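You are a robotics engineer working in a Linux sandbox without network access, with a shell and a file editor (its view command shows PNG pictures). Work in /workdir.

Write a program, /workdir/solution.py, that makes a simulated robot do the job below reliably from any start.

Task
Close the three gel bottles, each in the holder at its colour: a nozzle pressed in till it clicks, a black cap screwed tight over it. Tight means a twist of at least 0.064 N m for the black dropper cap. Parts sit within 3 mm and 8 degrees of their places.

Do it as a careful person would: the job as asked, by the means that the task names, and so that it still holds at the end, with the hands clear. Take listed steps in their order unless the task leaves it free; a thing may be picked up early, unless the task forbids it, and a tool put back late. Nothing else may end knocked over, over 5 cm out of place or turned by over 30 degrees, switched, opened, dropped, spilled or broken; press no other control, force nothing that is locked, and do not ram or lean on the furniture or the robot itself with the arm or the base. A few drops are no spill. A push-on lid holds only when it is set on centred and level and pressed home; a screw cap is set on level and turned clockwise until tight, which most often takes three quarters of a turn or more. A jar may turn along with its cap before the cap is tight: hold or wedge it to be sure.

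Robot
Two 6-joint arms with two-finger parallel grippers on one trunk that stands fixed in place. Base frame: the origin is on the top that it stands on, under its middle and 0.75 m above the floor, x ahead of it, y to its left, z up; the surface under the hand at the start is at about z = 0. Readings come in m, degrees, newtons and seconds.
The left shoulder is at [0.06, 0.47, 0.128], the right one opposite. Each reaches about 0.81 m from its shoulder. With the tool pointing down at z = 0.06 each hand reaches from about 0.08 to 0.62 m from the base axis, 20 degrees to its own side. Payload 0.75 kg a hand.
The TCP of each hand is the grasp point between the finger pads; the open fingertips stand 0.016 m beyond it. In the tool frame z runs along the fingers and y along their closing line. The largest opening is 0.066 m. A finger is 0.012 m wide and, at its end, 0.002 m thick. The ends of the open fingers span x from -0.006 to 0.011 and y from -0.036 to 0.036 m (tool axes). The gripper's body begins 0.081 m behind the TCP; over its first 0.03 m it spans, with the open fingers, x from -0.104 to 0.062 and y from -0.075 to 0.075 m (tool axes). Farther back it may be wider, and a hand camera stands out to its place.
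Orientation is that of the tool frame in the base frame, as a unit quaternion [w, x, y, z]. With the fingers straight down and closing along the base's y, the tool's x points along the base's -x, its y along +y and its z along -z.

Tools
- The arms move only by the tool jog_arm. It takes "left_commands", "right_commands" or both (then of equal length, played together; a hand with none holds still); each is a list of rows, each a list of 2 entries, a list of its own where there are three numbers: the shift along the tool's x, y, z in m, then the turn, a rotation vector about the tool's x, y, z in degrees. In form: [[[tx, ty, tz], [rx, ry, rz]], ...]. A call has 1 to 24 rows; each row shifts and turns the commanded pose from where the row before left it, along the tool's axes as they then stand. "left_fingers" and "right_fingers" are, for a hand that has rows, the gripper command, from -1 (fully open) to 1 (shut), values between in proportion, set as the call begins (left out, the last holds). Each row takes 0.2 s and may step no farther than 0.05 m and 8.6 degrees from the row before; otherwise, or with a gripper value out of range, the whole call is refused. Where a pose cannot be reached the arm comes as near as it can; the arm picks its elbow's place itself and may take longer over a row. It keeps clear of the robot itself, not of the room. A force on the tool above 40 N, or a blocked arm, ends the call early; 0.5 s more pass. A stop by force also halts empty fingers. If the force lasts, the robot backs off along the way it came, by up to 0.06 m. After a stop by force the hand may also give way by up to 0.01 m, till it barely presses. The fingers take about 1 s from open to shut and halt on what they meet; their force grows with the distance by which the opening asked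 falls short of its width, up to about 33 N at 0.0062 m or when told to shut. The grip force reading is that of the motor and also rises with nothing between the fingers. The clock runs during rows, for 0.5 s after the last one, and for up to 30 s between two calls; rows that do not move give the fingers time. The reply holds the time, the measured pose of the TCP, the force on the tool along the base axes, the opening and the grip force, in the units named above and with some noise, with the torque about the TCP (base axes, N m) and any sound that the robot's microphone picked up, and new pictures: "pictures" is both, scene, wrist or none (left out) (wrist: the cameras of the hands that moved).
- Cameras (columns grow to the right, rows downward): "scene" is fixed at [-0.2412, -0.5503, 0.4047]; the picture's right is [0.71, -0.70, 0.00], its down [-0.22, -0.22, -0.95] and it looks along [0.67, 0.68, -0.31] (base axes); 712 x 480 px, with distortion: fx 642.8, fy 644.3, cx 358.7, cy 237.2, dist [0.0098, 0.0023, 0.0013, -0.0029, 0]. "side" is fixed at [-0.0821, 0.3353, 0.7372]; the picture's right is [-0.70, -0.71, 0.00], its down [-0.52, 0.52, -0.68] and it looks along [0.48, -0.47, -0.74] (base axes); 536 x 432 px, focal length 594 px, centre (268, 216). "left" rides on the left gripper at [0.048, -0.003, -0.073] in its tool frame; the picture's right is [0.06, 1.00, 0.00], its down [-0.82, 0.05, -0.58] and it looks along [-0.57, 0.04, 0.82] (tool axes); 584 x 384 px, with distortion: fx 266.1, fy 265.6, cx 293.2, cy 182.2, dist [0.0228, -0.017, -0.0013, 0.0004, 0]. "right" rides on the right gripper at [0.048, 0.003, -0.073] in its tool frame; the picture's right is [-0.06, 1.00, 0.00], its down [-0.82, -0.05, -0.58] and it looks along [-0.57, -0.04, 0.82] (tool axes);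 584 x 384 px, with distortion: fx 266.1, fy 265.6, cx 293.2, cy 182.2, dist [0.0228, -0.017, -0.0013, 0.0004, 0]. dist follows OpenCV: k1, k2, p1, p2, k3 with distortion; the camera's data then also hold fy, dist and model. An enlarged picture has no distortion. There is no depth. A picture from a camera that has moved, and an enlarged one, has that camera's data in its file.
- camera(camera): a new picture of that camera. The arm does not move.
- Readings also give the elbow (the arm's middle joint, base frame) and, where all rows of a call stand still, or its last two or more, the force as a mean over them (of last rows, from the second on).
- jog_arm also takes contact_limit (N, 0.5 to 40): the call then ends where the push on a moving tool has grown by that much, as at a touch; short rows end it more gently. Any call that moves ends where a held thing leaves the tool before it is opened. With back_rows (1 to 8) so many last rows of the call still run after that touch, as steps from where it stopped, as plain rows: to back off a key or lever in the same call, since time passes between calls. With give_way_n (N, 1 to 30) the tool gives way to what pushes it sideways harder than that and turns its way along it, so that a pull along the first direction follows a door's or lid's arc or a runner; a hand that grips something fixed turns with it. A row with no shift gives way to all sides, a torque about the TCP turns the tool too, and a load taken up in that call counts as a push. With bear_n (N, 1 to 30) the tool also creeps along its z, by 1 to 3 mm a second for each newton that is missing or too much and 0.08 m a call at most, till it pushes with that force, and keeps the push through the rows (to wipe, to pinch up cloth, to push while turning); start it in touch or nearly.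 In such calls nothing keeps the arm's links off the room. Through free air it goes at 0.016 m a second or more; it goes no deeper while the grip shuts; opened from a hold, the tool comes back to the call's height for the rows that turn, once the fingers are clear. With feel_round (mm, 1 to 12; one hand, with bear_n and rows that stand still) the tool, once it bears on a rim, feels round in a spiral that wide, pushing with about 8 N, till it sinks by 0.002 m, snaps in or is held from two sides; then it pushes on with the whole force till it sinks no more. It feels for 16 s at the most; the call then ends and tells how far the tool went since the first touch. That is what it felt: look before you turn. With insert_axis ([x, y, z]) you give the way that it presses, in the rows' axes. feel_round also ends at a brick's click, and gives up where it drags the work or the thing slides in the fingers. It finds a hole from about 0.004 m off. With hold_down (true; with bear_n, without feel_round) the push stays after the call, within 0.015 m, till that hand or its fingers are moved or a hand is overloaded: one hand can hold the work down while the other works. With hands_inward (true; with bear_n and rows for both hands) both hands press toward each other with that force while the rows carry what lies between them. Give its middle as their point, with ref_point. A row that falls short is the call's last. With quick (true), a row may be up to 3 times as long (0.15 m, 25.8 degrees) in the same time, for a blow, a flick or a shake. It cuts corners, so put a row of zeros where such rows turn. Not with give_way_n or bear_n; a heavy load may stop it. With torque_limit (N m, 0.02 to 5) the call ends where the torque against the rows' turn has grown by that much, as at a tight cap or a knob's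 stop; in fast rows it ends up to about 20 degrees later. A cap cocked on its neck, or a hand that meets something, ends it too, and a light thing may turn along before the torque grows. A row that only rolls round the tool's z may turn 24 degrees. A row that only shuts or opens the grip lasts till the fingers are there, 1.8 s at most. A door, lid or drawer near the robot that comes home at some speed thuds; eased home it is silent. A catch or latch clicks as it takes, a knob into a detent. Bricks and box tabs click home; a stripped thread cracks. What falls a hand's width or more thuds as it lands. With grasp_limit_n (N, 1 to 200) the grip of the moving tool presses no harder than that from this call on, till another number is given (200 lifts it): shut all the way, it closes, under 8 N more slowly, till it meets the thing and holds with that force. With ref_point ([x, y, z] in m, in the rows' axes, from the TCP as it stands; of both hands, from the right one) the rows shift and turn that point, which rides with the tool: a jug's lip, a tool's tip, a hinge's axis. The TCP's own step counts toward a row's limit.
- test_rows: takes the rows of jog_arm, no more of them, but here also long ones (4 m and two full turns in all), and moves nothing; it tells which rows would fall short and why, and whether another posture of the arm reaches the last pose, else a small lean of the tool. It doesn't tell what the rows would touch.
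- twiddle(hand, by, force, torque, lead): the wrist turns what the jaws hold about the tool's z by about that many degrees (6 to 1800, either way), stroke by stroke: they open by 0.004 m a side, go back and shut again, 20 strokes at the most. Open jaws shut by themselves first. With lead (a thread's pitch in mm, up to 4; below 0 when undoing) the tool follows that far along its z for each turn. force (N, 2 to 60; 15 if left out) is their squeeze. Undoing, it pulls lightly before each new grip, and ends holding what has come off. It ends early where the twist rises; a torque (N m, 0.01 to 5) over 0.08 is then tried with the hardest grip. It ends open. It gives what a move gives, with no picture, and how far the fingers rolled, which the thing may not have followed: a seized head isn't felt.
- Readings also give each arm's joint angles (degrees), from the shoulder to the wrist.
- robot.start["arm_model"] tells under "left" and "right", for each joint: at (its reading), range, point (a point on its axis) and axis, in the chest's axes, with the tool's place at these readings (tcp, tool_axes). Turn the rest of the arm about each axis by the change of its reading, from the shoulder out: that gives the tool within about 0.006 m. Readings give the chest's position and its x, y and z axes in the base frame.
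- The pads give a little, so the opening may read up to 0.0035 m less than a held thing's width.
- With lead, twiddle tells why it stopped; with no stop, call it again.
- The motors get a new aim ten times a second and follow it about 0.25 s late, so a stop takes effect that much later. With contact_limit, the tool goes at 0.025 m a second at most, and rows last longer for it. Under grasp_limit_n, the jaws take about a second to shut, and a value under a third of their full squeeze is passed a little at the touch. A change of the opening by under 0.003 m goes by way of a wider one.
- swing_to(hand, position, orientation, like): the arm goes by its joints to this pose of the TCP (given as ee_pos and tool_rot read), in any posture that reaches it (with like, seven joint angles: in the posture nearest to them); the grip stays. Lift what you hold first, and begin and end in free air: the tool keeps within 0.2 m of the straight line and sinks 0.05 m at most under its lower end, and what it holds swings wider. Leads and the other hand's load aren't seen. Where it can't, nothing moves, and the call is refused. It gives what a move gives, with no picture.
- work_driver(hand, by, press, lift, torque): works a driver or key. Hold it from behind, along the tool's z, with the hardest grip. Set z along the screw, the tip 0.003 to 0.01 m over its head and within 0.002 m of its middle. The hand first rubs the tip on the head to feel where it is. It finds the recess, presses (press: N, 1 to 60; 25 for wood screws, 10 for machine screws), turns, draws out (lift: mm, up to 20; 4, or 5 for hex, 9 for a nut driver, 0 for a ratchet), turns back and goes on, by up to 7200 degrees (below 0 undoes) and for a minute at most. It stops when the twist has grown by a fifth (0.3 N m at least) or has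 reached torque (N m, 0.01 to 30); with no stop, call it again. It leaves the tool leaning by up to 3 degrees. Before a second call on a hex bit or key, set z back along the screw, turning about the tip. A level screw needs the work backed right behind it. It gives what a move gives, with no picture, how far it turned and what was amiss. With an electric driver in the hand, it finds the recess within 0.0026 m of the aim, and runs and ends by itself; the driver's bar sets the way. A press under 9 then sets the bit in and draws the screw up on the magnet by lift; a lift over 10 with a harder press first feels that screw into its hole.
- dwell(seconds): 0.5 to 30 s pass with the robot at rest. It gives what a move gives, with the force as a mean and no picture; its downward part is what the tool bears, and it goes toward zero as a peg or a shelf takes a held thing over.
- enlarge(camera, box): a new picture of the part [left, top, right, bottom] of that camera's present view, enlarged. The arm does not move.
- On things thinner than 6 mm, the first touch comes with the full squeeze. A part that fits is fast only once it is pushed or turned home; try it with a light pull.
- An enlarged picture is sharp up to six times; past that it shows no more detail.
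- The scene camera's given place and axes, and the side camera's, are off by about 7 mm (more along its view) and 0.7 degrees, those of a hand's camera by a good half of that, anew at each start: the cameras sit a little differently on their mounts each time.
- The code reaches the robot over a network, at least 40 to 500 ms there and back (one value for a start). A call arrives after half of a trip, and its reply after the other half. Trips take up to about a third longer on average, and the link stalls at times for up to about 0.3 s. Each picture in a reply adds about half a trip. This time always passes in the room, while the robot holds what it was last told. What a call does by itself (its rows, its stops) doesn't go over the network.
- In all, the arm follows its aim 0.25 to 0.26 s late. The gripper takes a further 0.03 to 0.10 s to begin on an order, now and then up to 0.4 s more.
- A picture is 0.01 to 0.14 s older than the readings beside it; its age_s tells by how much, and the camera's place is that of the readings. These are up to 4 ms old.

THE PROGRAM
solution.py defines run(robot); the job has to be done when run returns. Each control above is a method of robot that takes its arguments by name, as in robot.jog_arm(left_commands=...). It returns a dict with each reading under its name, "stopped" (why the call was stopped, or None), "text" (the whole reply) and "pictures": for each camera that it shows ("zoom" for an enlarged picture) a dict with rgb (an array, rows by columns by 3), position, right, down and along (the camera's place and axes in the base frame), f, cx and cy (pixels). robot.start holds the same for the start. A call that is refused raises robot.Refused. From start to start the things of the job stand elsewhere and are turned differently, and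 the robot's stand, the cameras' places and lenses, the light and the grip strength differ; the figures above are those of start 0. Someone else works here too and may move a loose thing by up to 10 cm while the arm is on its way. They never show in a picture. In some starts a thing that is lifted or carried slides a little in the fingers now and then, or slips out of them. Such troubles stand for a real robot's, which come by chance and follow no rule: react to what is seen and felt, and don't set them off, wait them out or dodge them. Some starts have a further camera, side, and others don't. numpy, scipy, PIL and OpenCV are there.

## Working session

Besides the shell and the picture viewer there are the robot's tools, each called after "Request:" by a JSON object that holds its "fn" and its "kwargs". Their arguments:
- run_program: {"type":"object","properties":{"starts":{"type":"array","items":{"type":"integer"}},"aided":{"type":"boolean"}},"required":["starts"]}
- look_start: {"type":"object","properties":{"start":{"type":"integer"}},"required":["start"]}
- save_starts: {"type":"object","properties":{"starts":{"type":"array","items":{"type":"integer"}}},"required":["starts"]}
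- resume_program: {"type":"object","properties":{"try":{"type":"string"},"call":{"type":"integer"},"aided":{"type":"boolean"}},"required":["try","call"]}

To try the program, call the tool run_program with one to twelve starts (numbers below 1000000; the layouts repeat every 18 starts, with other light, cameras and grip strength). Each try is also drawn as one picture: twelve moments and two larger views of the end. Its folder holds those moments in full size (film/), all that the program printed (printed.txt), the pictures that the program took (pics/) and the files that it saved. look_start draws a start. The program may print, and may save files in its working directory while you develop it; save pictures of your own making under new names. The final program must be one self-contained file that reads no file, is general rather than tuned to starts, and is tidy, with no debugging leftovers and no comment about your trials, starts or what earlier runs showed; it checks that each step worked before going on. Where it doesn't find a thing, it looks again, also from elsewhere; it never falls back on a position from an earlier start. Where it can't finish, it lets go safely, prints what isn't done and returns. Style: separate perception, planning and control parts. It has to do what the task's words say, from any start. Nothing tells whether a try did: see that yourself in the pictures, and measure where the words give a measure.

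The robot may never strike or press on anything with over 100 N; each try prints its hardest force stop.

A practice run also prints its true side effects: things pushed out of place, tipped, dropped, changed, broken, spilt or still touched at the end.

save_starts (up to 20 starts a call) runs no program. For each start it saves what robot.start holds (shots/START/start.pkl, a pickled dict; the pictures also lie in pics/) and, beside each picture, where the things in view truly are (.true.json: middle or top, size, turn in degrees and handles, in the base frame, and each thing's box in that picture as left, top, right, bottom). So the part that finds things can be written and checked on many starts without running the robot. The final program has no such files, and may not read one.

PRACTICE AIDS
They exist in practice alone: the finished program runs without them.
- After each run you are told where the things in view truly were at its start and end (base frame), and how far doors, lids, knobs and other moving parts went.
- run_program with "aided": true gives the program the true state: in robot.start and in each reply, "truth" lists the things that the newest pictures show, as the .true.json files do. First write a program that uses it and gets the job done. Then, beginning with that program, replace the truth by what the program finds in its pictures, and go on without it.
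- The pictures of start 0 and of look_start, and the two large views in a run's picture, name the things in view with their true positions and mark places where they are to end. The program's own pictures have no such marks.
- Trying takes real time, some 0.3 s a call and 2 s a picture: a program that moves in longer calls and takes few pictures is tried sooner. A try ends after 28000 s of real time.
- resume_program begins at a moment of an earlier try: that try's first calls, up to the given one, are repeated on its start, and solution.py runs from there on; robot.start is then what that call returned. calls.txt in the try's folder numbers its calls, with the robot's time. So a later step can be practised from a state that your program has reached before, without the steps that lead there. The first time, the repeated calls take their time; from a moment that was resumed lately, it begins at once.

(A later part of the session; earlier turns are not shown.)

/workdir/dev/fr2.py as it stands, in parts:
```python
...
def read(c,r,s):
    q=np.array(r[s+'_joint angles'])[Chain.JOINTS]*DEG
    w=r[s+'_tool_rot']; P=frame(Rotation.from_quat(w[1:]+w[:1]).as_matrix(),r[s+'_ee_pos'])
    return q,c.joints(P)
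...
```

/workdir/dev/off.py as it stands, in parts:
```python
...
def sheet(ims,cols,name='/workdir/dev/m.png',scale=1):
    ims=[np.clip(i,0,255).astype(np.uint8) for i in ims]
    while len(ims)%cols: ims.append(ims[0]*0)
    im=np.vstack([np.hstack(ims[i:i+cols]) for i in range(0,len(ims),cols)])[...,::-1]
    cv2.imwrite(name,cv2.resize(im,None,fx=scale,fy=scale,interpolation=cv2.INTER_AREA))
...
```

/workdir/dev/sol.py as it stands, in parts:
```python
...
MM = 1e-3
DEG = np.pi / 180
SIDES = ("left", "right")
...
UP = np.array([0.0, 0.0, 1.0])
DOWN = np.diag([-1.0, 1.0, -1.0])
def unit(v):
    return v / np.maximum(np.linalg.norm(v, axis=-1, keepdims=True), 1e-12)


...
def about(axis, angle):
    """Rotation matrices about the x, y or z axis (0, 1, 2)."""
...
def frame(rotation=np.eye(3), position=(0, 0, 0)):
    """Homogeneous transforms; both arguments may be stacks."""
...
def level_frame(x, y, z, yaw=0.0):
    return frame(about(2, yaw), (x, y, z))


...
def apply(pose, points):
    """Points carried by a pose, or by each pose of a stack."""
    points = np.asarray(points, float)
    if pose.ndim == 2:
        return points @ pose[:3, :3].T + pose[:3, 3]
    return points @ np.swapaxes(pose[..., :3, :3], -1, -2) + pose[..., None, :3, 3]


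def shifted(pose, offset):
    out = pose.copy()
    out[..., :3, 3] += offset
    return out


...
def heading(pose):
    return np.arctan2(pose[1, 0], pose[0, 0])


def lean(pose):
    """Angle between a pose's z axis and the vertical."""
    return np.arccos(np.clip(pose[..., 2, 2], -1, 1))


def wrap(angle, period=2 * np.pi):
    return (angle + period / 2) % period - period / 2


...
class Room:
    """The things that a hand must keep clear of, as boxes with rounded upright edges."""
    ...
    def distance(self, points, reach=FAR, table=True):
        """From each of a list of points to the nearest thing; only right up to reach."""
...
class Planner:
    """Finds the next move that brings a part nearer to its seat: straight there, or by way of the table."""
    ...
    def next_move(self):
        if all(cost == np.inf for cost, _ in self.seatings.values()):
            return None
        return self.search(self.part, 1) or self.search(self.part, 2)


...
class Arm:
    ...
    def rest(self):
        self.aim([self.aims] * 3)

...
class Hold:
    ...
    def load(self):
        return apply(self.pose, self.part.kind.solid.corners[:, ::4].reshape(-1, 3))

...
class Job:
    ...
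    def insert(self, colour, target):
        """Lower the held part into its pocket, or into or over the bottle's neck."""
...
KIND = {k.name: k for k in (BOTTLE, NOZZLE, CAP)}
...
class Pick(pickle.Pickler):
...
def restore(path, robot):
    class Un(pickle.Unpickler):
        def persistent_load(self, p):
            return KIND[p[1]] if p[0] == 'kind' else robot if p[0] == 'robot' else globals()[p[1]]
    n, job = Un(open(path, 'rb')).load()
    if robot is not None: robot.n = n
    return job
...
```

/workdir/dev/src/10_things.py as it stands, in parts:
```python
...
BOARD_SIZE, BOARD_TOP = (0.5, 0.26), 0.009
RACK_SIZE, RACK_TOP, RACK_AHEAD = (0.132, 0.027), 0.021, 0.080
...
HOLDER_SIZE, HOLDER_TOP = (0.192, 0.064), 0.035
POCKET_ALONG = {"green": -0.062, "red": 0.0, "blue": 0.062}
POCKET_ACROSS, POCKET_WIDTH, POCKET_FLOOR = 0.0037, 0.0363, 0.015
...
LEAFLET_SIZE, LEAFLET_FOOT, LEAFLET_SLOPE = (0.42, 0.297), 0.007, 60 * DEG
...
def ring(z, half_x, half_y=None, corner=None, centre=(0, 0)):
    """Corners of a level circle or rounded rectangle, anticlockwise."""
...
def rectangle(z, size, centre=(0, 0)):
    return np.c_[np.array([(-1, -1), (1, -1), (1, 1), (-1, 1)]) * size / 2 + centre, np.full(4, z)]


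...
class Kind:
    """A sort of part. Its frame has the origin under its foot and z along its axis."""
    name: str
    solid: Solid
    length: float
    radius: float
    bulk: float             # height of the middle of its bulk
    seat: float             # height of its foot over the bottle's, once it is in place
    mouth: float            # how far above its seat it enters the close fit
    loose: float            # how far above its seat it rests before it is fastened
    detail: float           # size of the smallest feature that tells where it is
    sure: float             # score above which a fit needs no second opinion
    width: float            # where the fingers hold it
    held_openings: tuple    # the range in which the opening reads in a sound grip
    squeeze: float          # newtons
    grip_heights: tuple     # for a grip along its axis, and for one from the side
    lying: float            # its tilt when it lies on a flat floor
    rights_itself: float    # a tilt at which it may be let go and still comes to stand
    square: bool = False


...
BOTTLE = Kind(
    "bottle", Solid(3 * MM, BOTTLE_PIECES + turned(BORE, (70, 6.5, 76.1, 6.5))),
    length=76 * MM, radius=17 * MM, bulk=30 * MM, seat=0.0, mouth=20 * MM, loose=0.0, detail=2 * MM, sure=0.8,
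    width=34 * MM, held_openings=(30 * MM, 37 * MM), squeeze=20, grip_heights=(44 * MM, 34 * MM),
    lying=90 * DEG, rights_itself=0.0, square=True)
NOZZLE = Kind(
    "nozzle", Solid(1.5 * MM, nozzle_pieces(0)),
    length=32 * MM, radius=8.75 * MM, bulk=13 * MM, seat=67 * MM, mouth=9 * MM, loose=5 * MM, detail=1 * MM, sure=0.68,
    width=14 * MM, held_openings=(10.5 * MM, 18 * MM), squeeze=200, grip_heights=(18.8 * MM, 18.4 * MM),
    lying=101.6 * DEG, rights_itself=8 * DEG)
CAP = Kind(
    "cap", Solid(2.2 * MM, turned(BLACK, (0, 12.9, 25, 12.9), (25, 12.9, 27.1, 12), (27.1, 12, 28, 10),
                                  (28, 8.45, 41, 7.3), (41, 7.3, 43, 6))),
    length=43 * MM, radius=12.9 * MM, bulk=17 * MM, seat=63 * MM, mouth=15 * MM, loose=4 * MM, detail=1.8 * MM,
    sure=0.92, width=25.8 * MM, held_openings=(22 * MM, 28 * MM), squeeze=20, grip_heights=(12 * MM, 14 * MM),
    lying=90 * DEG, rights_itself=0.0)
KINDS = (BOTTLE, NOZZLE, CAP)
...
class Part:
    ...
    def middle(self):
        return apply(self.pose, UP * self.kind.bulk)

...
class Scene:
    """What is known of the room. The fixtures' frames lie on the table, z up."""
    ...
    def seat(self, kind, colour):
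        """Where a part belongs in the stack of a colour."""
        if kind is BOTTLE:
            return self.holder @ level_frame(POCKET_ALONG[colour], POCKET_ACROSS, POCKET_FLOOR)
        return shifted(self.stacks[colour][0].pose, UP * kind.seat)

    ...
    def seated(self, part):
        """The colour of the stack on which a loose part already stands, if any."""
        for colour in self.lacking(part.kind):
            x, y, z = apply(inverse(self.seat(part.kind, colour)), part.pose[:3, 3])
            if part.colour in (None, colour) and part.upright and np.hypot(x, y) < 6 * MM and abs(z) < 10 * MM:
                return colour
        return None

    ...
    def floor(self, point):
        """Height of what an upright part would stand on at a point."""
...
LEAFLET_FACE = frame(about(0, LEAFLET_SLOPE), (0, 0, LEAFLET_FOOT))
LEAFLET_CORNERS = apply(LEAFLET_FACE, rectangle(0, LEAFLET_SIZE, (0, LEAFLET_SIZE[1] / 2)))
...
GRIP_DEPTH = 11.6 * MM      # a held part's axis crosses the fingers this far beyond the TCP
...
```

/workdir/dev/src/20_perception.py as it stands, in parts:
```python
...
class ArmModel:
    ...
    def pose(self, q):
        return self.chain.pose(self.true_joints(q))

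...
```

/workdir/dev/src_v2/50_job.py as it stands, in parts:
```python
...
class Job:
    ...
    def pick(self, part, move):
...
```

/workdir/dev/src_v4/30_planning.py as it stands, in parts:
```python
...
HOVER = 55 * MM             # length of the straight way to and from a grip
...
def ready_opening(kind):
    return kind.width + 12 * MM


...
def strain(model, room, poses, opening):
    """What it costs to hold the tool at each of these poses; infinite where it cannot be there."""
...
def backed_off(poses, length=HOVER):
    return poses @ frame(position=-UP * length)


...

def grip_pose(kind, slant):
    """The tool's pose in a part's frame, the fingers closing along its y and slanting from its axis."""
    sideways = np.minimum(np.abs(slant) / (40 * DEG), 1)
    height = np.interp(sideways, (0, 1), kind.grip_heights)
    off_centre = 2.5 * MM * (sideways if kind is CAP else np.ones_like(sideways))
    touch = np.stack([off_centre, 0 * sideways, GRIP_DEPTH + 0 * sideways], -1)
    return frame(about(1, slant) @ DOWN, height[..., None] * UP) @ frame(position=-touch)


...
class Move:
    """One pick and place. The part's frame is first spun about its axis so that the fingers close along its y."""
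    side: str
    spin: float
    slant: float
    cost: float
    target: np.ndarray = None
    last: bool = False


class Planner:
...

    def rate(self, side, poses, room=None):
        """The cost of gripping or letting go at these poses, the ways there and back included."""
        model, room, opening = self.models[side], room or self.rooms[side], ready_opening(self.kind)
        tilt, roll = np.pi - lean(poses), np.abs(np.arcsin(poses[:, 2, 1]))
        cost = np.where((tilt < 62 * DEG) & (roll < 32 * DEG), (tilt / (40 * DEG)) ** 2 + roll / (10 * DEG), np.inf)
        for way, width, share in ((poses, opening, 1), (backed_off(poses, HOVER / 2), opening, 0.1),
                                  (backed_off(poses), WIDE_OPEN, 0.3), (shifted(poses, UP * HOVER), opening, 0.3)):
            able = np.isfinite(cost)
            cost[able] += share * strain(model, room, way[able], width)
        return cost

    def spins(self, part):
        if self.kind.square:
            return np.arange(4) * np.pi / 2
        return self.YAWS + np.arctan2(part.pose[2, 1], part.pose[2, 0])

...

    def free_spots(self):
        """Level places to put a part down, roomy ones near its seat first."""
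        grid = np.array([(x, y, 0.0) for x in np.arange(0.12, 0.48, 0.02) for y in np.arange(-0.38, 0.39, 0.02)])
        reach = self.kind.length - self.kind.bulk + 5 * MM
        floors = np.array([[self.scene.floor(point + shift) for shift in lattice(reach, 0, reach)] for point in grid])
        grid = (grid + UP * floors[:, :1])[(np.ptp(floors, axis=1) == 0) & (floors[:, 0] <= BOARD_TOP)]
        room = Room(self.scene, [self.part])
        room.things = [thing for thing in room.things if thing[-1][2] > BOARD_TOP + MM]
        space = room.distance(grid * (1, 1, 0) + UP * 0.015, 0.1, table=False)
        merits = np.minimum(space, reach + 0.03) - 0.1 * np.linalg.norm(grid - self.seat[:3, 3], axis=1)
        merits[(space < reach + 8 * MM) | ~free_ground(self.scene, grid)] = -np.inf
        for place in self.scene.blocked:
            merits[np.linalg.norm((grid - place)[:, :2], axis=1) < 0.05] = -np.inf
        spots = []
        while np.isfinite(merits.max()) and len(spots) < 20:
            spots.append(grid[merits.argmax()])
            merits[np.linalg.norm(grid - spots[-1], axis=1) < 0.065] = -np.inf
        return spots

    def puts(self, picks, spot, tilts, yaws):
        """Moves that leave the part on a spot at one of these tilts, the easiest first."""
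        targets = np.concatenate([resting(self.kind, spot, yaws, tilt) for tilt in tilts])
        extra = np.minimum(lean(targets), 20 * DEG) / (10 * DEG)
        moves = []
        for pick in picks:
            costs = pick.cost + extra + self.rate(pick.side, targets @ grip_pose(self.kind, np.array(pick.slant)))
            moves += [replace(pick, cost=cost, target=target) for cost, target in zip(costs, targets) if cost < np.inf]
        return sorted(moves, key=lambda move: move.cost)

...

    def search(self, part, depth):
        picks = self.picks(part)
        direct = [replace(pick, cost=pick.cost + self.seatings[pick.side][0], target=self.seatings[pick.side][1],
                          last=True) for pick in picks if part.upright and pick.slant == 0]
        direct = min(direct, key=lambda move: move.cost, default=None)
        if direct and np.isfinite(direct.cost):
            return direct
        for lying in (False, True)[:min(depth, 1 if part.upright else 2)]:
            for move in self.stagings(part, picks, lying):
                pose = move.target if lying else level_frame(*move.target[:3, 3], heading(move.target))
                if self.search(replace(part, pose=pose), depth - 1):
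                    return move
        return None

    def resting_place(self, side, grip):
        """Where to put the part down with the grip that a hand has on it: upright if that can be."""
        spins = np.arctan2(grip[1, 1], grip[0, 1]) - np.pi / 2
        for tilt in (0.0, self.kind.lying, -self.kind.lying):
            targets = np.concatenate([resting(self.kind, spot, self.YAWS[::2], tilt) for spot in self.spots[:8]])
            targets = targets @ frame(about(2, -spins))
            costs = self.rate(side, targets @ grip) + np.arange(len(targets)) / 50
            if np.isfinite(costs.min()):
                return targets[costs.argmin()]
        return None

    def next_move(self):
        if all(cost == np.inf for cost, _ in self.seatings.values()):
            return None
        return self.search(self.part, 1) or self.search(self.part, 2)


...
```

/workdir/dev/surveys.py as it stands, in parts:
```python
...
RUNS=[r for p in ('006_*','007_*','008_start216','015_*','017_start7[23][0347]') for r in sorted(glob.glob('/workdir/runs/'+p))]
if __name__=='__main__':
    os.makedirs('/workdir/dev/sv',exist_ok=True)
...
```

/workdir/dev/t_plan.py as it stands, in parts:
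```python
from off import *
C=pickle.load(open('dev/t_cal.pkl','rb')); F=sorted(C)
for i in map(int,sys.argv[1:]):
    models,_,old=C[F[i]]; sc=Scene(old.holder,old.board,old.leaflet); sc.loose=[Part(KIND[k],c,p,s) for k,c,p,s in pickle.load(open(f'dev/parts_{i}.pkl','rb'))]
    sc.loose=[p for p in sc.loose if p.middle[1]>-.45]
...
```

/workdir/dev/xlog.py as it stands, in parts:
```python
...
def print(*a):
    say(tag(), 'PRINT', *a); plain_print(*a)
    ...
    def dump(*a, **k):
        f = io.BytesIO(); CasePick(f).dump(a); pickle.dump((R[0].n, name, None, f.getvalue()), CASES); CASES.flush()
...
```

```bash
cd /workdir && for r in runs/01[5-9]_*; do grep -E "PICK|!!.*left the tool|PRINT.*firmly|review" $r/log.txt | grep -B1 -A1 -E "left the tool|firmly" | cut -c1-150 | sed "s/^/${r: -3} /"; done; python3 -c "import mujoco" ; python3 -c "import pybullet"
```

```text
367  242    509 PICK nozzle [281. 281.  18.] lean 101 sc 0.82 left slant -56 cost 6.0 to [280. 280.   9.] lean 0
367  250    532 PRINT Looking again: the nozzle is not firmly between the fingers.
367  264    564 review 4 cap [334. -81.  26.] lean 0 sc 0.98; cap [440. -49.  26.] lean 0 sc 0.98; cap [279. -19.  26.] lean 0 sc 0.98; nozzle [280. 281. 
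367  270    584 PICK nozzle [280. 281.  19.] lean 101 sc 0.79 left slant -56 cost 5.9 to [280. 280.   9.] lean 0
367  277    604 PRINT Looking again: the nozzle is not firmly between the fingers.
367  291    636 review 4 cap [334. -81.  26.] lean 0 sc 0.98; cap [440. -49.  26.] lean 0 sc 0.98; cap [279. -19.  26.] lean 0 sc 0.98; nozzle [280. 281. 
367  297    656 PICK nozzle [281. 281.  19.] lean 101 sc 0.80 left slant -56 cost 6.0 to [280. 280.   9.] lean 0
367  309    683 PRINT Looking again: the nozzle is not firmly between the fingers.
367  323    716 review 4 cap [334. -81.  26.] lean 0 sc 0.98; cap [440. -49.  26.] lean 0 sc 0.98; cap [279. -19.  26.] lean 0 sc 0.98; nozzle [280. 283. 
367  329    735 PICK nozzle [280. 283.  18.] lean 102 sc 0.81 left slant -56 cost 6.1 to [280. 280.   9.] lean 0
367  336    755 PRINT Looking again: the nozzle is not firmly between the fingers.
367  350    786 review 4 cap [334. -81.  26.] lean 0 sc 0.98; cap [440. -49.  26.] lean 0 sc 0.98; cap [279. -19.  26.] lean 0 sc 0.98; nozzle [-16. -55. 
367 --
367  410    982 PICK nozzle [280. 283.  19.] lean 102 sc 0.88 left slant -56 cost 6.0 to [280. 280.   9.] lean 0
367  418   1002 PRINT Looking again: the nozzle is not firmly between the fingers.
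367  432   1034 review 4 cap [334. -81.  26.] lean 0 sc 0.98; cap [440. -49.  26.] lean 0 sc 0.98; cap [279. -19.  26.] lean 0 sc 0.98; nozzle [280. 282. 
367  438   1054 PICK nozzle [280. 282.  19.] lean 102 sc 0.80 left slant -56 cost 6.0 to [280. 280.   9.] lean 0
367  445   1073 PRINT Looking again: the nozzle is not firmly between the fingers.
367  459   1105 review 4 cap [334. -81.  26.] lean 0 sc 0.98; cap [440. -49.  26.] lean 0 sc 0.98; cap [279. -19.  26.] lean 0 sc 0.98; nozzle [280. 283. 
367  465   1124 PICK nozzle [280. 282.  18.] lean 101 sc 0.81 left slant -56 cost 6.0 to [280. 280.   9.] lean 0
367  472   1144 PRINT Looking again: the nozzle is not firmly between the fingers.
367  486   1176 review 4 cap [334. -81.  26.] lean 0 sc 0.98; cap [440. -49.  26.] lean 0 sc 0.98; cap [279. -19.  26.] lean 0 sc 0.98; nozzle [-16. -60. 
720  223    678 PICK green bottle [181.  77.  30.] lean 0 sc 0.89 left slant 0 cost 0.2 last
720  231    694   !! left stopped in row 8 (left hand): the held thing left the tool; the commanded pose is now the measured one None
720  277    818 review 20 green bottle [179.  83.  30.] lean 0 sc 0.85 missing [('nozzle', None, 1)] cpu 187
720  277    818 PICK green bottle [179.  83.  30.] lean 0 sc 0.85 left slant 0 cost 0.2 last
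720  286    867   !! left stopped in row 8 (left hand): the held thing left the tool; the commanded pose is now the measured one None
720  330    987 review 18 green bottle [180.  83.  30.] lean 0 sc 0.83 missing [('nozzle', None, 1)] cpu 214
904  210    487 PICK nozzle [280. -60.  18.] lean 102 sc 0.82 right slant -60 cost 8.5 to [ 360. -120.    9.] lean 0
904  219    512 PRINT Looking again: the nozzle is not firmly between the fingers.
904  233    546 review 4 nozzle [279. -51.  18.] lean 102 sc 0.80 missing [] cpu 66
906   78    210 PICK blue bottle [305. 161.  39.] lean 0 sc 0.87 left slant 0 cost 0.2 to [120. -60.   0.] lean 0
906   87    234   !! left stopped in row 8 (left hand): the held thing left the tool; the commanded pose is now the measured one None
906  101    264 review 4 blue bottle [349. 155.  26.] lean 90 sc 0.86 missing [] cpu 45
906 --
906  141    375 PICK red bottle [118.  57.  18.] lean 88 sc 0.72 left slant -60 cost 4.1 to [120.  60.   0.] lean 0
906  149    398   !! left stopped in row 8 (left hand): the held thing left the tool; the commanded pose is now the measured one None
906  162    428 review 4 red bottle [119.  55.  18.] lean 88 sc 0.82 missing [] cpu 66
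908  116    267 PICK green bottle [476. 173.  29.] lean 57 sc 0.58 left slant 56 cost 4.1 to [300. 160.   9.] lean 0
908  125    293   !! left stopped in row 8 (left hand): the held thing left the tool; the commanded pose is now the measured one None
908  138    323 review 4 green bottle [465. 132.  20.] lean 88 sc 0.56 missing [] cpu 73
913  100    262 PICK blue bottle [218. 236.  39.] lean 0 sc 0.90 left slant 0 cost 0.4 last
913  112    291   !! left stopped in row 19 (left hand): the held thing left the tool; the commanded pose is now the measured one None
913  126    328 review 4  missing [('bottle', 'blue', 1)] cpu 88
913 --
913  464   1353 PICK nozzle [235. -44.  22.] lean 0 sc 0.74 right slant -15 cost 2.4 to [ 240. -120.    9.] lean 0
913  471   1375 PRINT Looking again: the nozzle is not firmly between the fingers.
913  514   1489 review 18 nozzle [225. -66.  18.] lean 103 sc 0.80 missing [] cpu 202Traceback (most recent call last):
  File "<string>", line 1, in <module>
    import pybullet
ModuleNotFoundError: No module named 'pybullet'
```

```bash
cd /workdir && cat > dev/drops.py <<'E'
"""My own rough model of the table, to see how dropped parts come to rest."""
from off import *
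import mujoco
C=pickle.load(open('dev/t_cal.pkl','rb')); F=sorted(C)
def layout(i):
    models,_,old=C[F[i]]; sc=Scene(old.holder,old.board,old.leaflet); sc.loose=[Part(KIND[k],c,p,s) for k,c,p,s in pickle.load(open(f'dev/parts_{i}.pkl','rb'))]
    sc.loose=[p for p in sc.loose if p.middle[1]>-.45]
    return models,sc
def pq(P): x,y,z,w=Rotation.from_matrix(P[:3,:3]).as_quat(); return f'pos="{P[0,3]} {P[1,3]} {P[2,3]}" quat="{w} {x} {y} {z}"'
def box(P,size,z0,z1,c=(0,0)): return f'<geom type="box" size="{size[0]/2} {size[1]/2} {(z1-z0)/2}" {pq(P@level_frame(*c,(z0+z1)/2))}/>'
def cyl(r,z0,z1,m): return f'<geom type="cylinder" size="{r*MM} {(z1-z0)/2*MM}" pos="0 0 {(z0+z1)/2*MM}" mass="{m}"/>'
OCT=' '.join(f'{x*a*MM} {y*b*MM} {z*MM}' for z in (0,57) for x,y in ((17,14.1),(14.1,17)) for a in (1,-1) for b in (1,-1))
GE={BOTTLE:'<geom type="mesh" mesh="oct" mass=".065"/>'+cyl(12,57,62,.002)+cyl(9.5,62,76,.002),CAP:cyl(12.9,0,27,.005)+cyl(7.8,27,43,.001),NOZZLE:cyl(6,0,9,.0005)+cyl(8.75,9,11.5,.0005)+cyl(7,11.5,20,.001)+cyl(2,20,32,.0002)}
def simulate(sc,part,vel):
    g=[box(sc.board,BOARD_SIZE,-.02,BOARD_TOP),box(sc.board,RACK_SIZE,0,RACK_TOP,(0,RACK_AHEAD)),box(sc.holder,HOLDER_SIZE,0,POCKET_FLOOR),'<geom type="cylinder" size=".052 .035"/><geom type="cylinder" size=".042 .1"/>']
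    h=POCKET_WIDTH/2
    for a,b in ((-.032,POCKET_ACROSS-h),(POCKET_ACROSS+h,.032)): g.append(box(sc.holder,(.192,b-a),0,HOLDER_TOP,(0,(a+b)/2)))
    for a,b in ((-.096,-.062-h),(-.062+h,-h),(h,.062-h),(.062+h,.096)): g.append(box(sc.holder,(b-a,.064),0,HOLDER_TOP,((a+b)/2,0)))
    if sc.leaflet is not None: g.append(box(sc.leaflet@LEAFLET_FACE,LEAFLET_SIZE,-.01,0,(0,LEAFLET_SIZE[1]/2)))
    parts=sc.parts
    xml=f'<mujoco><option timestep=".0005" cone="elliptic"/><default><geom friction=".6 .002 .0002" condim="6" solref=".004 .6"/></default><asset><mesh name="oct" vertex="{OCT}"/></asset><worldbody><geom type="plane" size="2 2 .1"/>{"".join(g)}'+''.join(f'<body {pq(p.pose)}><freejoint/>{GE[p.kind]}</body>' for p in parts)+'</worldbody></mujoco>'
    m=mujoco.MjModel.from_xml_string(xml); d=mujoco.MjData(m); k=parts.index(part); d.qvel[6*k:6*k+6]=vel
    mujoco.mj_step(m,d,3000)
    for k,p in enumerate(parts):
        P=frame(d.xmat[k+1].reshape(3,3),d.xpos[k+1])
        if p is part or np.linalg.norm((P-p.pose)[:3,3])>.008: p.pose=P.copy()
if __name__=='__main__':
    rng=np.random.default_rng(0); out=[]
    for it in range(360):
        i=it%18; models,sc=layout(i); B=[p for p in sc.loose if p.kind is BOTTLE]; rng.shuffle(B); B.sort(key=lambda p:not p.upright); k=rng.integers(3)
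        for p in B[:k]: p.pose=sc.seat(BOTTLE,p.colour); sc.loose.remove(p); sc.stacks[p.colour].append(p)
        p=B[k]; seat=sc.seat(BOTTLE,p.colour); vel=np.r_[rng.normal(0,.06,2),0,rng.normal(0,2,3)]
        if it//18%2: p.pose=shifted(p.pose,UP*.05); how='lift'
        else:
            s=rng.uniform(.1,1); way=(seat-p.pose)[:3,3]; p.pose=level_frame(*(p.pose[:3,3]+s*way)[:2],rng.uniform(.07,.12),rng.uniform(0,6)); vel[:2]+=unit(way[:2])*.15*(s<.9); how='carry'
            if Room(sc,[p]).distance(apply(p.pose,BOTTLE.solid.corners.reshape(-1,3))).min()<.005: p.pose[2,3]=.11
        simulate(sc,p,vel); out.append((i,how,sc,p))
    with open('dev/drops.pkl','wb') as f: Pick(f).dump((0,out))
    print(np.histogram([lean(p.pose)/DEG for *_,p in out],[0,8,20,40,60,80,100,130,181])[0])
E
time OMP_NUM_THREADS=1 python3 dev/drops.py
```

```text
Traceback (most recent call last):
  File "/workdir/dev/drops.py", line 30, in <module>
    i=it%18; models,sc=layout(i); B=[p for p in sc.loose if p.kind is BOTTLE]; rng.shuffle(B); B.sort(key=lambda p:not p.upright); k=rng.integers(3)
                       ~~~~~~^^^
  File "/workdir/dev/drops.py", line 6, in layout
    models,_,old=C[F[i]]; sc=Scene(old.holder,old.board,old.leaflet); sc.loose=[Part(KIND[k],c,p,s) for k,c,p,s in pickle.load(open(f'dev/parts_{i}.pkl','rb'))]
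                   ~^^^
IndexError: list index out of range

real	0m11.487s
user	0m11.188s
sys	0m0.160s
```

```bash
cd /workdir && python3 - <<'E'
import sys; sys.path.insert(0,'dev')
from drops import *
print(F)
E
sed -i 's/i=it%18; models/i=it%len(F); models/; s/if it\/\/18%2/if it\/\/len(F)%2/; s/range(360)/range(340)/' dev/drops.py; time OMP_NUM_THREADS=1 python3 dev/drops.py
```

```text
['runs/006_start108/log.pkl', 'runs/006_start109/log.pkl', 'runs/006_start110/log.pkl', 'runs/006_start111/log.pkl', 'runs/006_start112/log.pkl', 'runs/006_start113/log.pkl', 'runs/006_start114/log.pkl', 'runs/006_start115/log.pkl', 'runs/006_start116/log.pkl', 'runs/006_start117/log.pkl', 'runs/006_start118/log.pkl', 'runs/006_start119/log.pkl', 'runs/007_start120/log.pkl', 'runs/007_start122/log.pkl', 'runs/007_start123/log.pkl', 'runs/007_start124/log.pkl', 'runs/007_start125/log.pkl']
[ 78   0   1  11  10 212  28   0]
real	3m16.938s
user	3m16.773s
sys	0m0.133s
```

```bash
cd /workdir && cat > dev/t_drop.py <<'E'
from drops import *
D=restore('dev/drops.pkl',None); parked={s:frame(DOWN,(.24,g*.4,.26)) for s,g in zip(SIDES,(1,-1))}
def draw(sc,p,txt):
    im=np.full((300,300,3),235,np.uint8); c=p.middle
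    def poly(P,col,fill=True):
        u=np.int32(np.c_[150-(P[:,1]-c[1])*1200,150-(P[:,0]-c[0])*1200]*16); h=cv2.convexHull(u)
        cv2.fillConvexPoly(im,h,col,cv2.LINE_AA,4) if fill else cv2.polylines(im,[h],True,col,1,cv2.LINE_AA,4)
    poly(apply(sc.board,rectangle(0,BOARD_SIZE)),(190,190,190)); poly(apply(sc.board,rectangle(0,RACK_SIZE,(0,RACK_AHEAD))),(90,110,140)); poly(apply(sc.holder,rectangle(0,HOLDER_SIZE)),(255,255,255)); poly(ring(0,.052),(60,60,60))
    for x in POCKET_ALONG.values(): poly(apply(sc.holder,rectangle(0,(POCKET_WIDTH,)*2,(x,POCKET_ACROSS))),(0,0,0),False)
    if sc.leaflet is not None: poly(apply(sc.leaflet,LEAFLET_CORNERS),(250,240,200))
    for q in sorted(sc.parts,key=lambda q:q.middle[2]):
        for h in apply(q.pose,q.kind.solid.corners): poly(h,(230,40,40) if q is p else {BOTTLE:(40,150,40),CAP:(0,0,0),NOZZLE:(200,200,60)}[q.kind]); poly(h,(0,0,0),False)
    for k,t in enumerate(txt): cv2.putText(im,t,(3,14+16*k),0,.45,(0,0,200),1)
    return im
if __name__=='__main__':
    which=eval(sys.argv[1]); bad=[]
    for n in which:
        i,how,sc,p=D[n]; models=C[F[i]][0]; t0=time.process_time()
        if p.upright and abs(p.pose[2,3]-sc.floor(p.middle))<.002: p.pose=level_frame(*p.pose[:3,3],heading(p.pose))
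        m=Planner(models,sc,p,p.colour,parked).next_move() or sc.seated(p)
        if not m: bad.append(n); print(n,how,(p.middle*1000).round(),round(lean(p.pose)/DEG),round(time.process_time()-t0),flush=True)
    print('bad',bad)
E
(OMP_NUM_THREADS=1 python3 dev/t_drop.py "range(0,340,2)" > dev/o1.txt &  OMP_NUM_THREADS=1 python3 dev/t_drop.py "range(1,340,2)" > dev/o2.txt; wait); cat dev/o1.txt dev/o2.txt
```

```text
Still running in the background as job /tmp/bash_jobs.1000/fefc802275e8 (pid 7750).
```

```bash
cd /workdir && tail -n1 dev/o1.txt dev/o2.txt; cat > dev/t.py <<'E'
from t_drop import *
bad=sorted(sum((eval(open(f).read().split('bad')[-1]) for f in ('dev/o1.txt','dev/o2.txt')),[])); print(len(bad))
def roll(p): return wrap(np.arctan2(p.pose[2,1],p.pose[2,0]),np.pi/2)/DEG
sheet([draw(D[n][2],D[n][3],[f'{n} {(D[n][3].middle*1000).round()}',f'lean {lean(D[n][3].pose)/DEG:.0f} roll {roll(D[n][3]):.0f}']) for n in bad[:48]],8,scale=.75)
E
OMP_NUM_THREADS=1 python3 dev/t.py
```

```text
==> dev/o1.txt <==
bad [12, 64, 70, 72, 74, 110, 150, 154, 176, 208, 214, 260, 274, 276, 284]

==> dev/o2.txt <==
bad [15, 55, 79, 95, 127, 235, 241, 299, 311, 317]
25
```

View /workdir/dev/m.png

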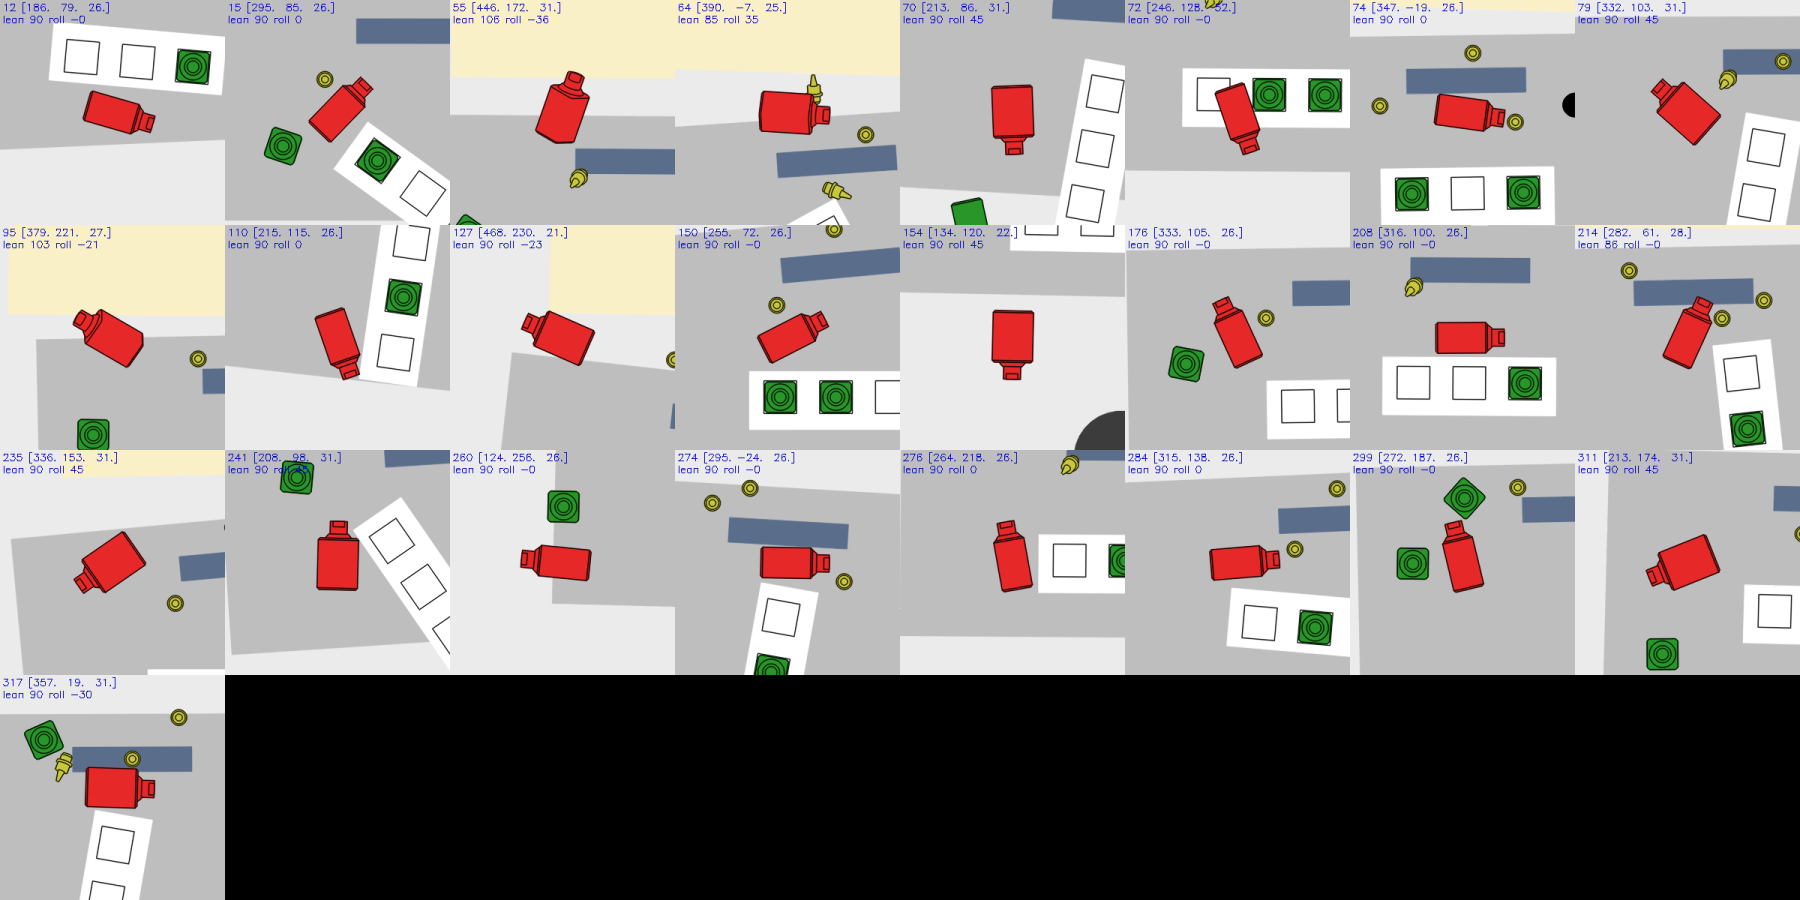

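```bash
cd /workdir && python3 - <<'E'
p='dev/src/10_things.py'; s=open(p).read()
s=s.replace('''    grip_heights: tuple     # for a grip along its axis, and for one from the side
''','''    grip_heights: tuple     # for a grip along its axis, and for one from the side
    makeshifts: tuple       # height and width of other places to hold it by
''')
s=s.replace('''held_openings=(30 * MM, 37 * MM), squeeze=20, grip_heights=(44 * MM, 34 * MM),
    lying=90 * DEG, rights_itself=0.0, square=True)''','''held_openings=(15 * MM, 47 * MM), squeeze=20, grip_heights=(44 * MM, 34 * MM),
    makeshifts=((11 * MM, 34 * MM), (22 * MM, 34 * MM), (47 * MM, 34 * MM), (70 * MM, 19 * MM)),
    lying=90 * DEG, rights_itself=0.0, square=True)''')
s=s.replace('''grip_heights=(18.8 * MM, 18.4 * MM),
    lying=101.6''','''grip_heights=(18.8 * MM, 18.4 * MM),
    makeshifts=(), lying=101.6''')
s=s.replace('''held_openings=(22 * MM, 28 * MM), squeeze=20, grip_heights=(12 * MM, 14 * MM),
    lying=90''','''held_openings=(12 * MM, 28 * MM), squeeze=20, grip_heights=(12 * MM, 14 * MM),
    makeshifts=((6 * MM, 25.8 * MM), (21 * MM, 25.8 * MM), (36 * MM, 15.6 * MM)), lying=90''')
open(p,'w').write(s)

p='dev/src/30_planning.py'; s=open(p).read()
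s=s.replace('''def grip_pose(kind, slant):
    """The tool's pose in a part's frame, the fingers closing along its y and slanting from its axis."""
    sideways = np.minimum(np.abs(slant) / (40 * DEG), 1)
    height = np.interp(sideways, (0, 1), kind.grip_heights)
    off_centre = 2.5 * MM * (sideways if kind is CAP else np.ones_like(sideways))
    touch = np.stack([off_centre, 0 * sideways, GRIP_DEPTH + 0 * sideways], -1)
    return frame(about(1, slant) @ DOWN, height[..., None] * UP) @ frame(position=-touch)
''','''def grip_pose(kind, slant=0.0, height=None, depth=GRIP_DEPTH):
    """The tool's pose in a part's frame, the fingers closing along its y and slanting from its axis."""
    sideways = min(abs(slant) / (40 * DEG), 1)
    height = height or np.interp(sideways, (0, 1), kind.grip_heights)
    off_centre = 2.5 * MM * (sideways if kind is CAP else 1)
    return frame(about(1, slant) @ DOWN, height * UP) @ frame(position=(-off_centre, 0, -depth))
''')
s=s.replace('''    slant: float
    cost: float
''','''    slant: float
    grip: np.ndarray        # the tool's pose in the spun frame
    opening: float          # of the fingers on their way to the part
    cost: float
''')
s=s.replace('''    def rate(self, side, poses, room=None):
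        """The cost of gripping or letting go at these poses, the ways there and back included."""
        model, room, opening = self.models[side], room or self.rooms[side], ready_opening(self.kind)
''','''    def rate(self, side, poses, opening, room=None):
        """The cost of gripping or letting go at these poses, the ways there and back included."""
        model, room = self.models[side], room or self.rooms[side]
''')
a=s.index('    def spins(self, part):'); b=s.index('    def free_spots(')
s=s[:a]+'''    def styles(self, part, makeshift):
        """Ways to close the fingers on a part: spins, height and depth of the grip, and the opening to begin with."""
        kind, level = self.kind, np.arctan2(part.pose[2, 1], part.pose[2, 0])
        on_faces = np.arange(4) * np.pi / 2
        for height, width in ((None, kind.width),) + kind.makeshifts * makeshift:
            opening = width + 9 * MM if makeshift else ready_opening(kind)
            if not (kind.square and width == kind.width):
                yield self.YAWS + level, height, GRIP_DEPTH, opening
                continue
            yield on_faces, height, GRIP_DEPTH, opening
            if makeshift:
                yield on_faces, height, GRIP_DEPTH + 8 * MM, opening
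            if not part.upright and abs(wrap(level, np.pi / 2)) > 18 * DEG:
                yield on_faces[::2] + level, height, GRIP_DEPTH - 3 * MM, opening + 11 * MM

    def picks(self, part, makeshift):
        """The best grip on a part for each hand and slant."""
        found = []
        for spins, height, depth, opening in self.styles(part, makeshift):
            steepest = 80 if opening < self.kind.width else 120
            slants = np.array([0, -15, 15, -30, 30] if part.upright else range(-steepest, steepest + 1, 4)) * DEG
            grips = np.array([grip_pose(self.kind, slant, height, depth) for slant in slants])
            poses = part.pose @ frame(about(2, spins)) @ grips[:, None]
            for side in SIDES:
                costs = self.rate(side, poses.reshape(-1, 4, 4), opening).reshape(len(slants), -1)
                found += [Move(side, spins[cost.argmin()], slant, grip, opening, cost.min() + bool(height))
                          for slant, grip, cost in zip(slants, grips, costs) if np.isfinite(cost.min())]
        best = {(move.side, move.slant): move for move in sorted(found, key=lambda move: -move.cost)}
        return sorted(best.values(), key=lambda move: move.cost)

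    def best_seating(self, side, room):
        targets = self.seat @ frame(about(2, np.arange(4) * np.pi / 2 if self.kind.square else self.YAWS))
        grips = targets @ grip_pose(self.kind)
        costs = self.rate(side, grips, ready_opening(self.kind), room)
        costs += 0.1 * strain(self.models[side], room, backed_off(grips, HOVER + 15 * MM), self.kind.width)
        return costs.min(), targets[costs.argmin()]

'''+s[b:]
s=s.replace("self.rate(pick.side, targets @ grip_pose(self.kind, np.array(pick.slant)))","self.rate(pick.side, targets @ pick.grip, pick.opening)")
s=s.replace('''    def search(self, part, depth):
        picks = self.picks(part)
''','''    def search(self, part, depth, makeshift=False):
        picks = self.picks(part, makeshift)
''').replace("for pick in picks if part.upright and pick.slant == 0]","for pick in picks if part.upright and pick.slant == 0 and not makeshift]")
s=s.replace('''    def resting_place(self, side, grip):''','''    def resting_place(self, side, grip, opening):''').replace("costs = self.rate(side, targets @ grip) +","costs = self.rate(side, targets @ grip, opening) +")
s=s.replace('''        return self.search(self.part, 1) or self.search(self.part, 2)
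''','''        moves = (self.search(self.part, depth, makeshift) for makeshift in (False, True) for depth in (1, 2))
        return next(filter(None, moves), None)
''')
open(p,'w').write(s)
E
python3 dev/build.py; B="[12, 64, 70, 72, 74, 110, 150, 154, 176, 208, 214, 260, 274, 276, 284,15, 55, 79, 95, 127, 235, 241, 299, 311, 317]"
sed -i 's/        if not m: bad.append/        if m and len(sys.argv)>2: print(n,"ok",m.side,round(m.slant\/DEG),"h",(apply(m.grip,UP*GRIP_DEPTH)*1000).round(),"op",round(m.opening*1000),"cost",round(m.cost,1),"to lean",round(lean(m.target)\/DEG),round(time.process_time()-t0),flush=True)\n        if not m: bad.append/' dev/t_drop.py
(OMP_NUM_THREADS=1 python3 dev/t_drop.py "$B[::2]" v > dev/o1.txt &  OMP_NUM_THREADS=1 python3 dev/t_drop.py "$B[1::2]" v > dev/o2.txt; wait); cat dev/o1.txt dev/o2.txt
```

```text
12 ok left -60 h [ 1.  0. 72.] op 28 cost 6.6 to lean 0 7
70 ok left 44 h [-0.  0. 30.] op 57 cost 3.1 to lean 0 7
74 ok right -60 h [-6.  0. 17.] op 43 cost 7.2 to lean 0 4
150 ok right 52 h [ 2.  0. 68.] op 28 cost 4.1 to lean 0 7
176 ok left 48 h [ 2.  0. 68.] op 28 cost 4.4 to lean 0 6
214 ok left -60 h [-6.  0. 40.] op 43 cost 5.6 to lean 0 6
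274 ok right 60 h [ 8.  0. 49.] op 43 cost 7.2 to lean 0 5
284 ok left -76 h [-7.  0. 38.] op 43 cost 4.5 to lean 90 4
55 ok left -116 h [ 2.  0. 38.] op 57 cost 3.5 to lean 90 2
95 ok left 108 h [-4.  0. 10.] op 54 cost 4.5 to lean 90 10
235 ok left 32 h [ 1.  0. 32.] op 57 cost 6.3 to lean 0 2
299 ok left 112 h [6. 0. 6.] op 43 cost 4.0 to lean 90 6
317 ok right -56 h [ 1.  0. 72.] op 28 cost 6.2 to lean 0 7
bad []
64 ok right 48 h [-1.  0. 30.] op 57 cost 4.3 to lean 0 4
72 ok left 52 h [ 2.  0. 68.] op 28 cost 4.2 to lean 0 13
110 ok left -56 h [-5.  0. 18.] op 43 cost 7.2 to lean 0 4
154 ok left -52 h [ 4.  0. 34.] op 57 cost 3.2 to lean 0 6
208 ok right 60 h [ 1.  0. 68.] op 28 cost 8.3 to lean 0 5
260 ok left 56 h [ 1.  0. 68.] op 28 cost 8.0 to lean 0 3
276 ok left -48 h [ 2.  0. 72.] op 28 cost 4.1 to lean 0 7
15 ok right 52 h [ 2.  0. 68.] op 28 cost 4.9 to lean 0 10
79 ok left 48 h [-1.  0. 30.] op 57 cost 3.2 to lean 0 9
127 ok left -44 h [ 2.  0. 72.] op 28 cost 4.1 to lean 0 9
241 ok left -60 h [ 4.  0. 12.] op 54 cost 8.3 to lean 0 3
311 ok left 92 h [-3.  0. 32.] op 57 cost 2.2 to lean 90 2
bad []
```

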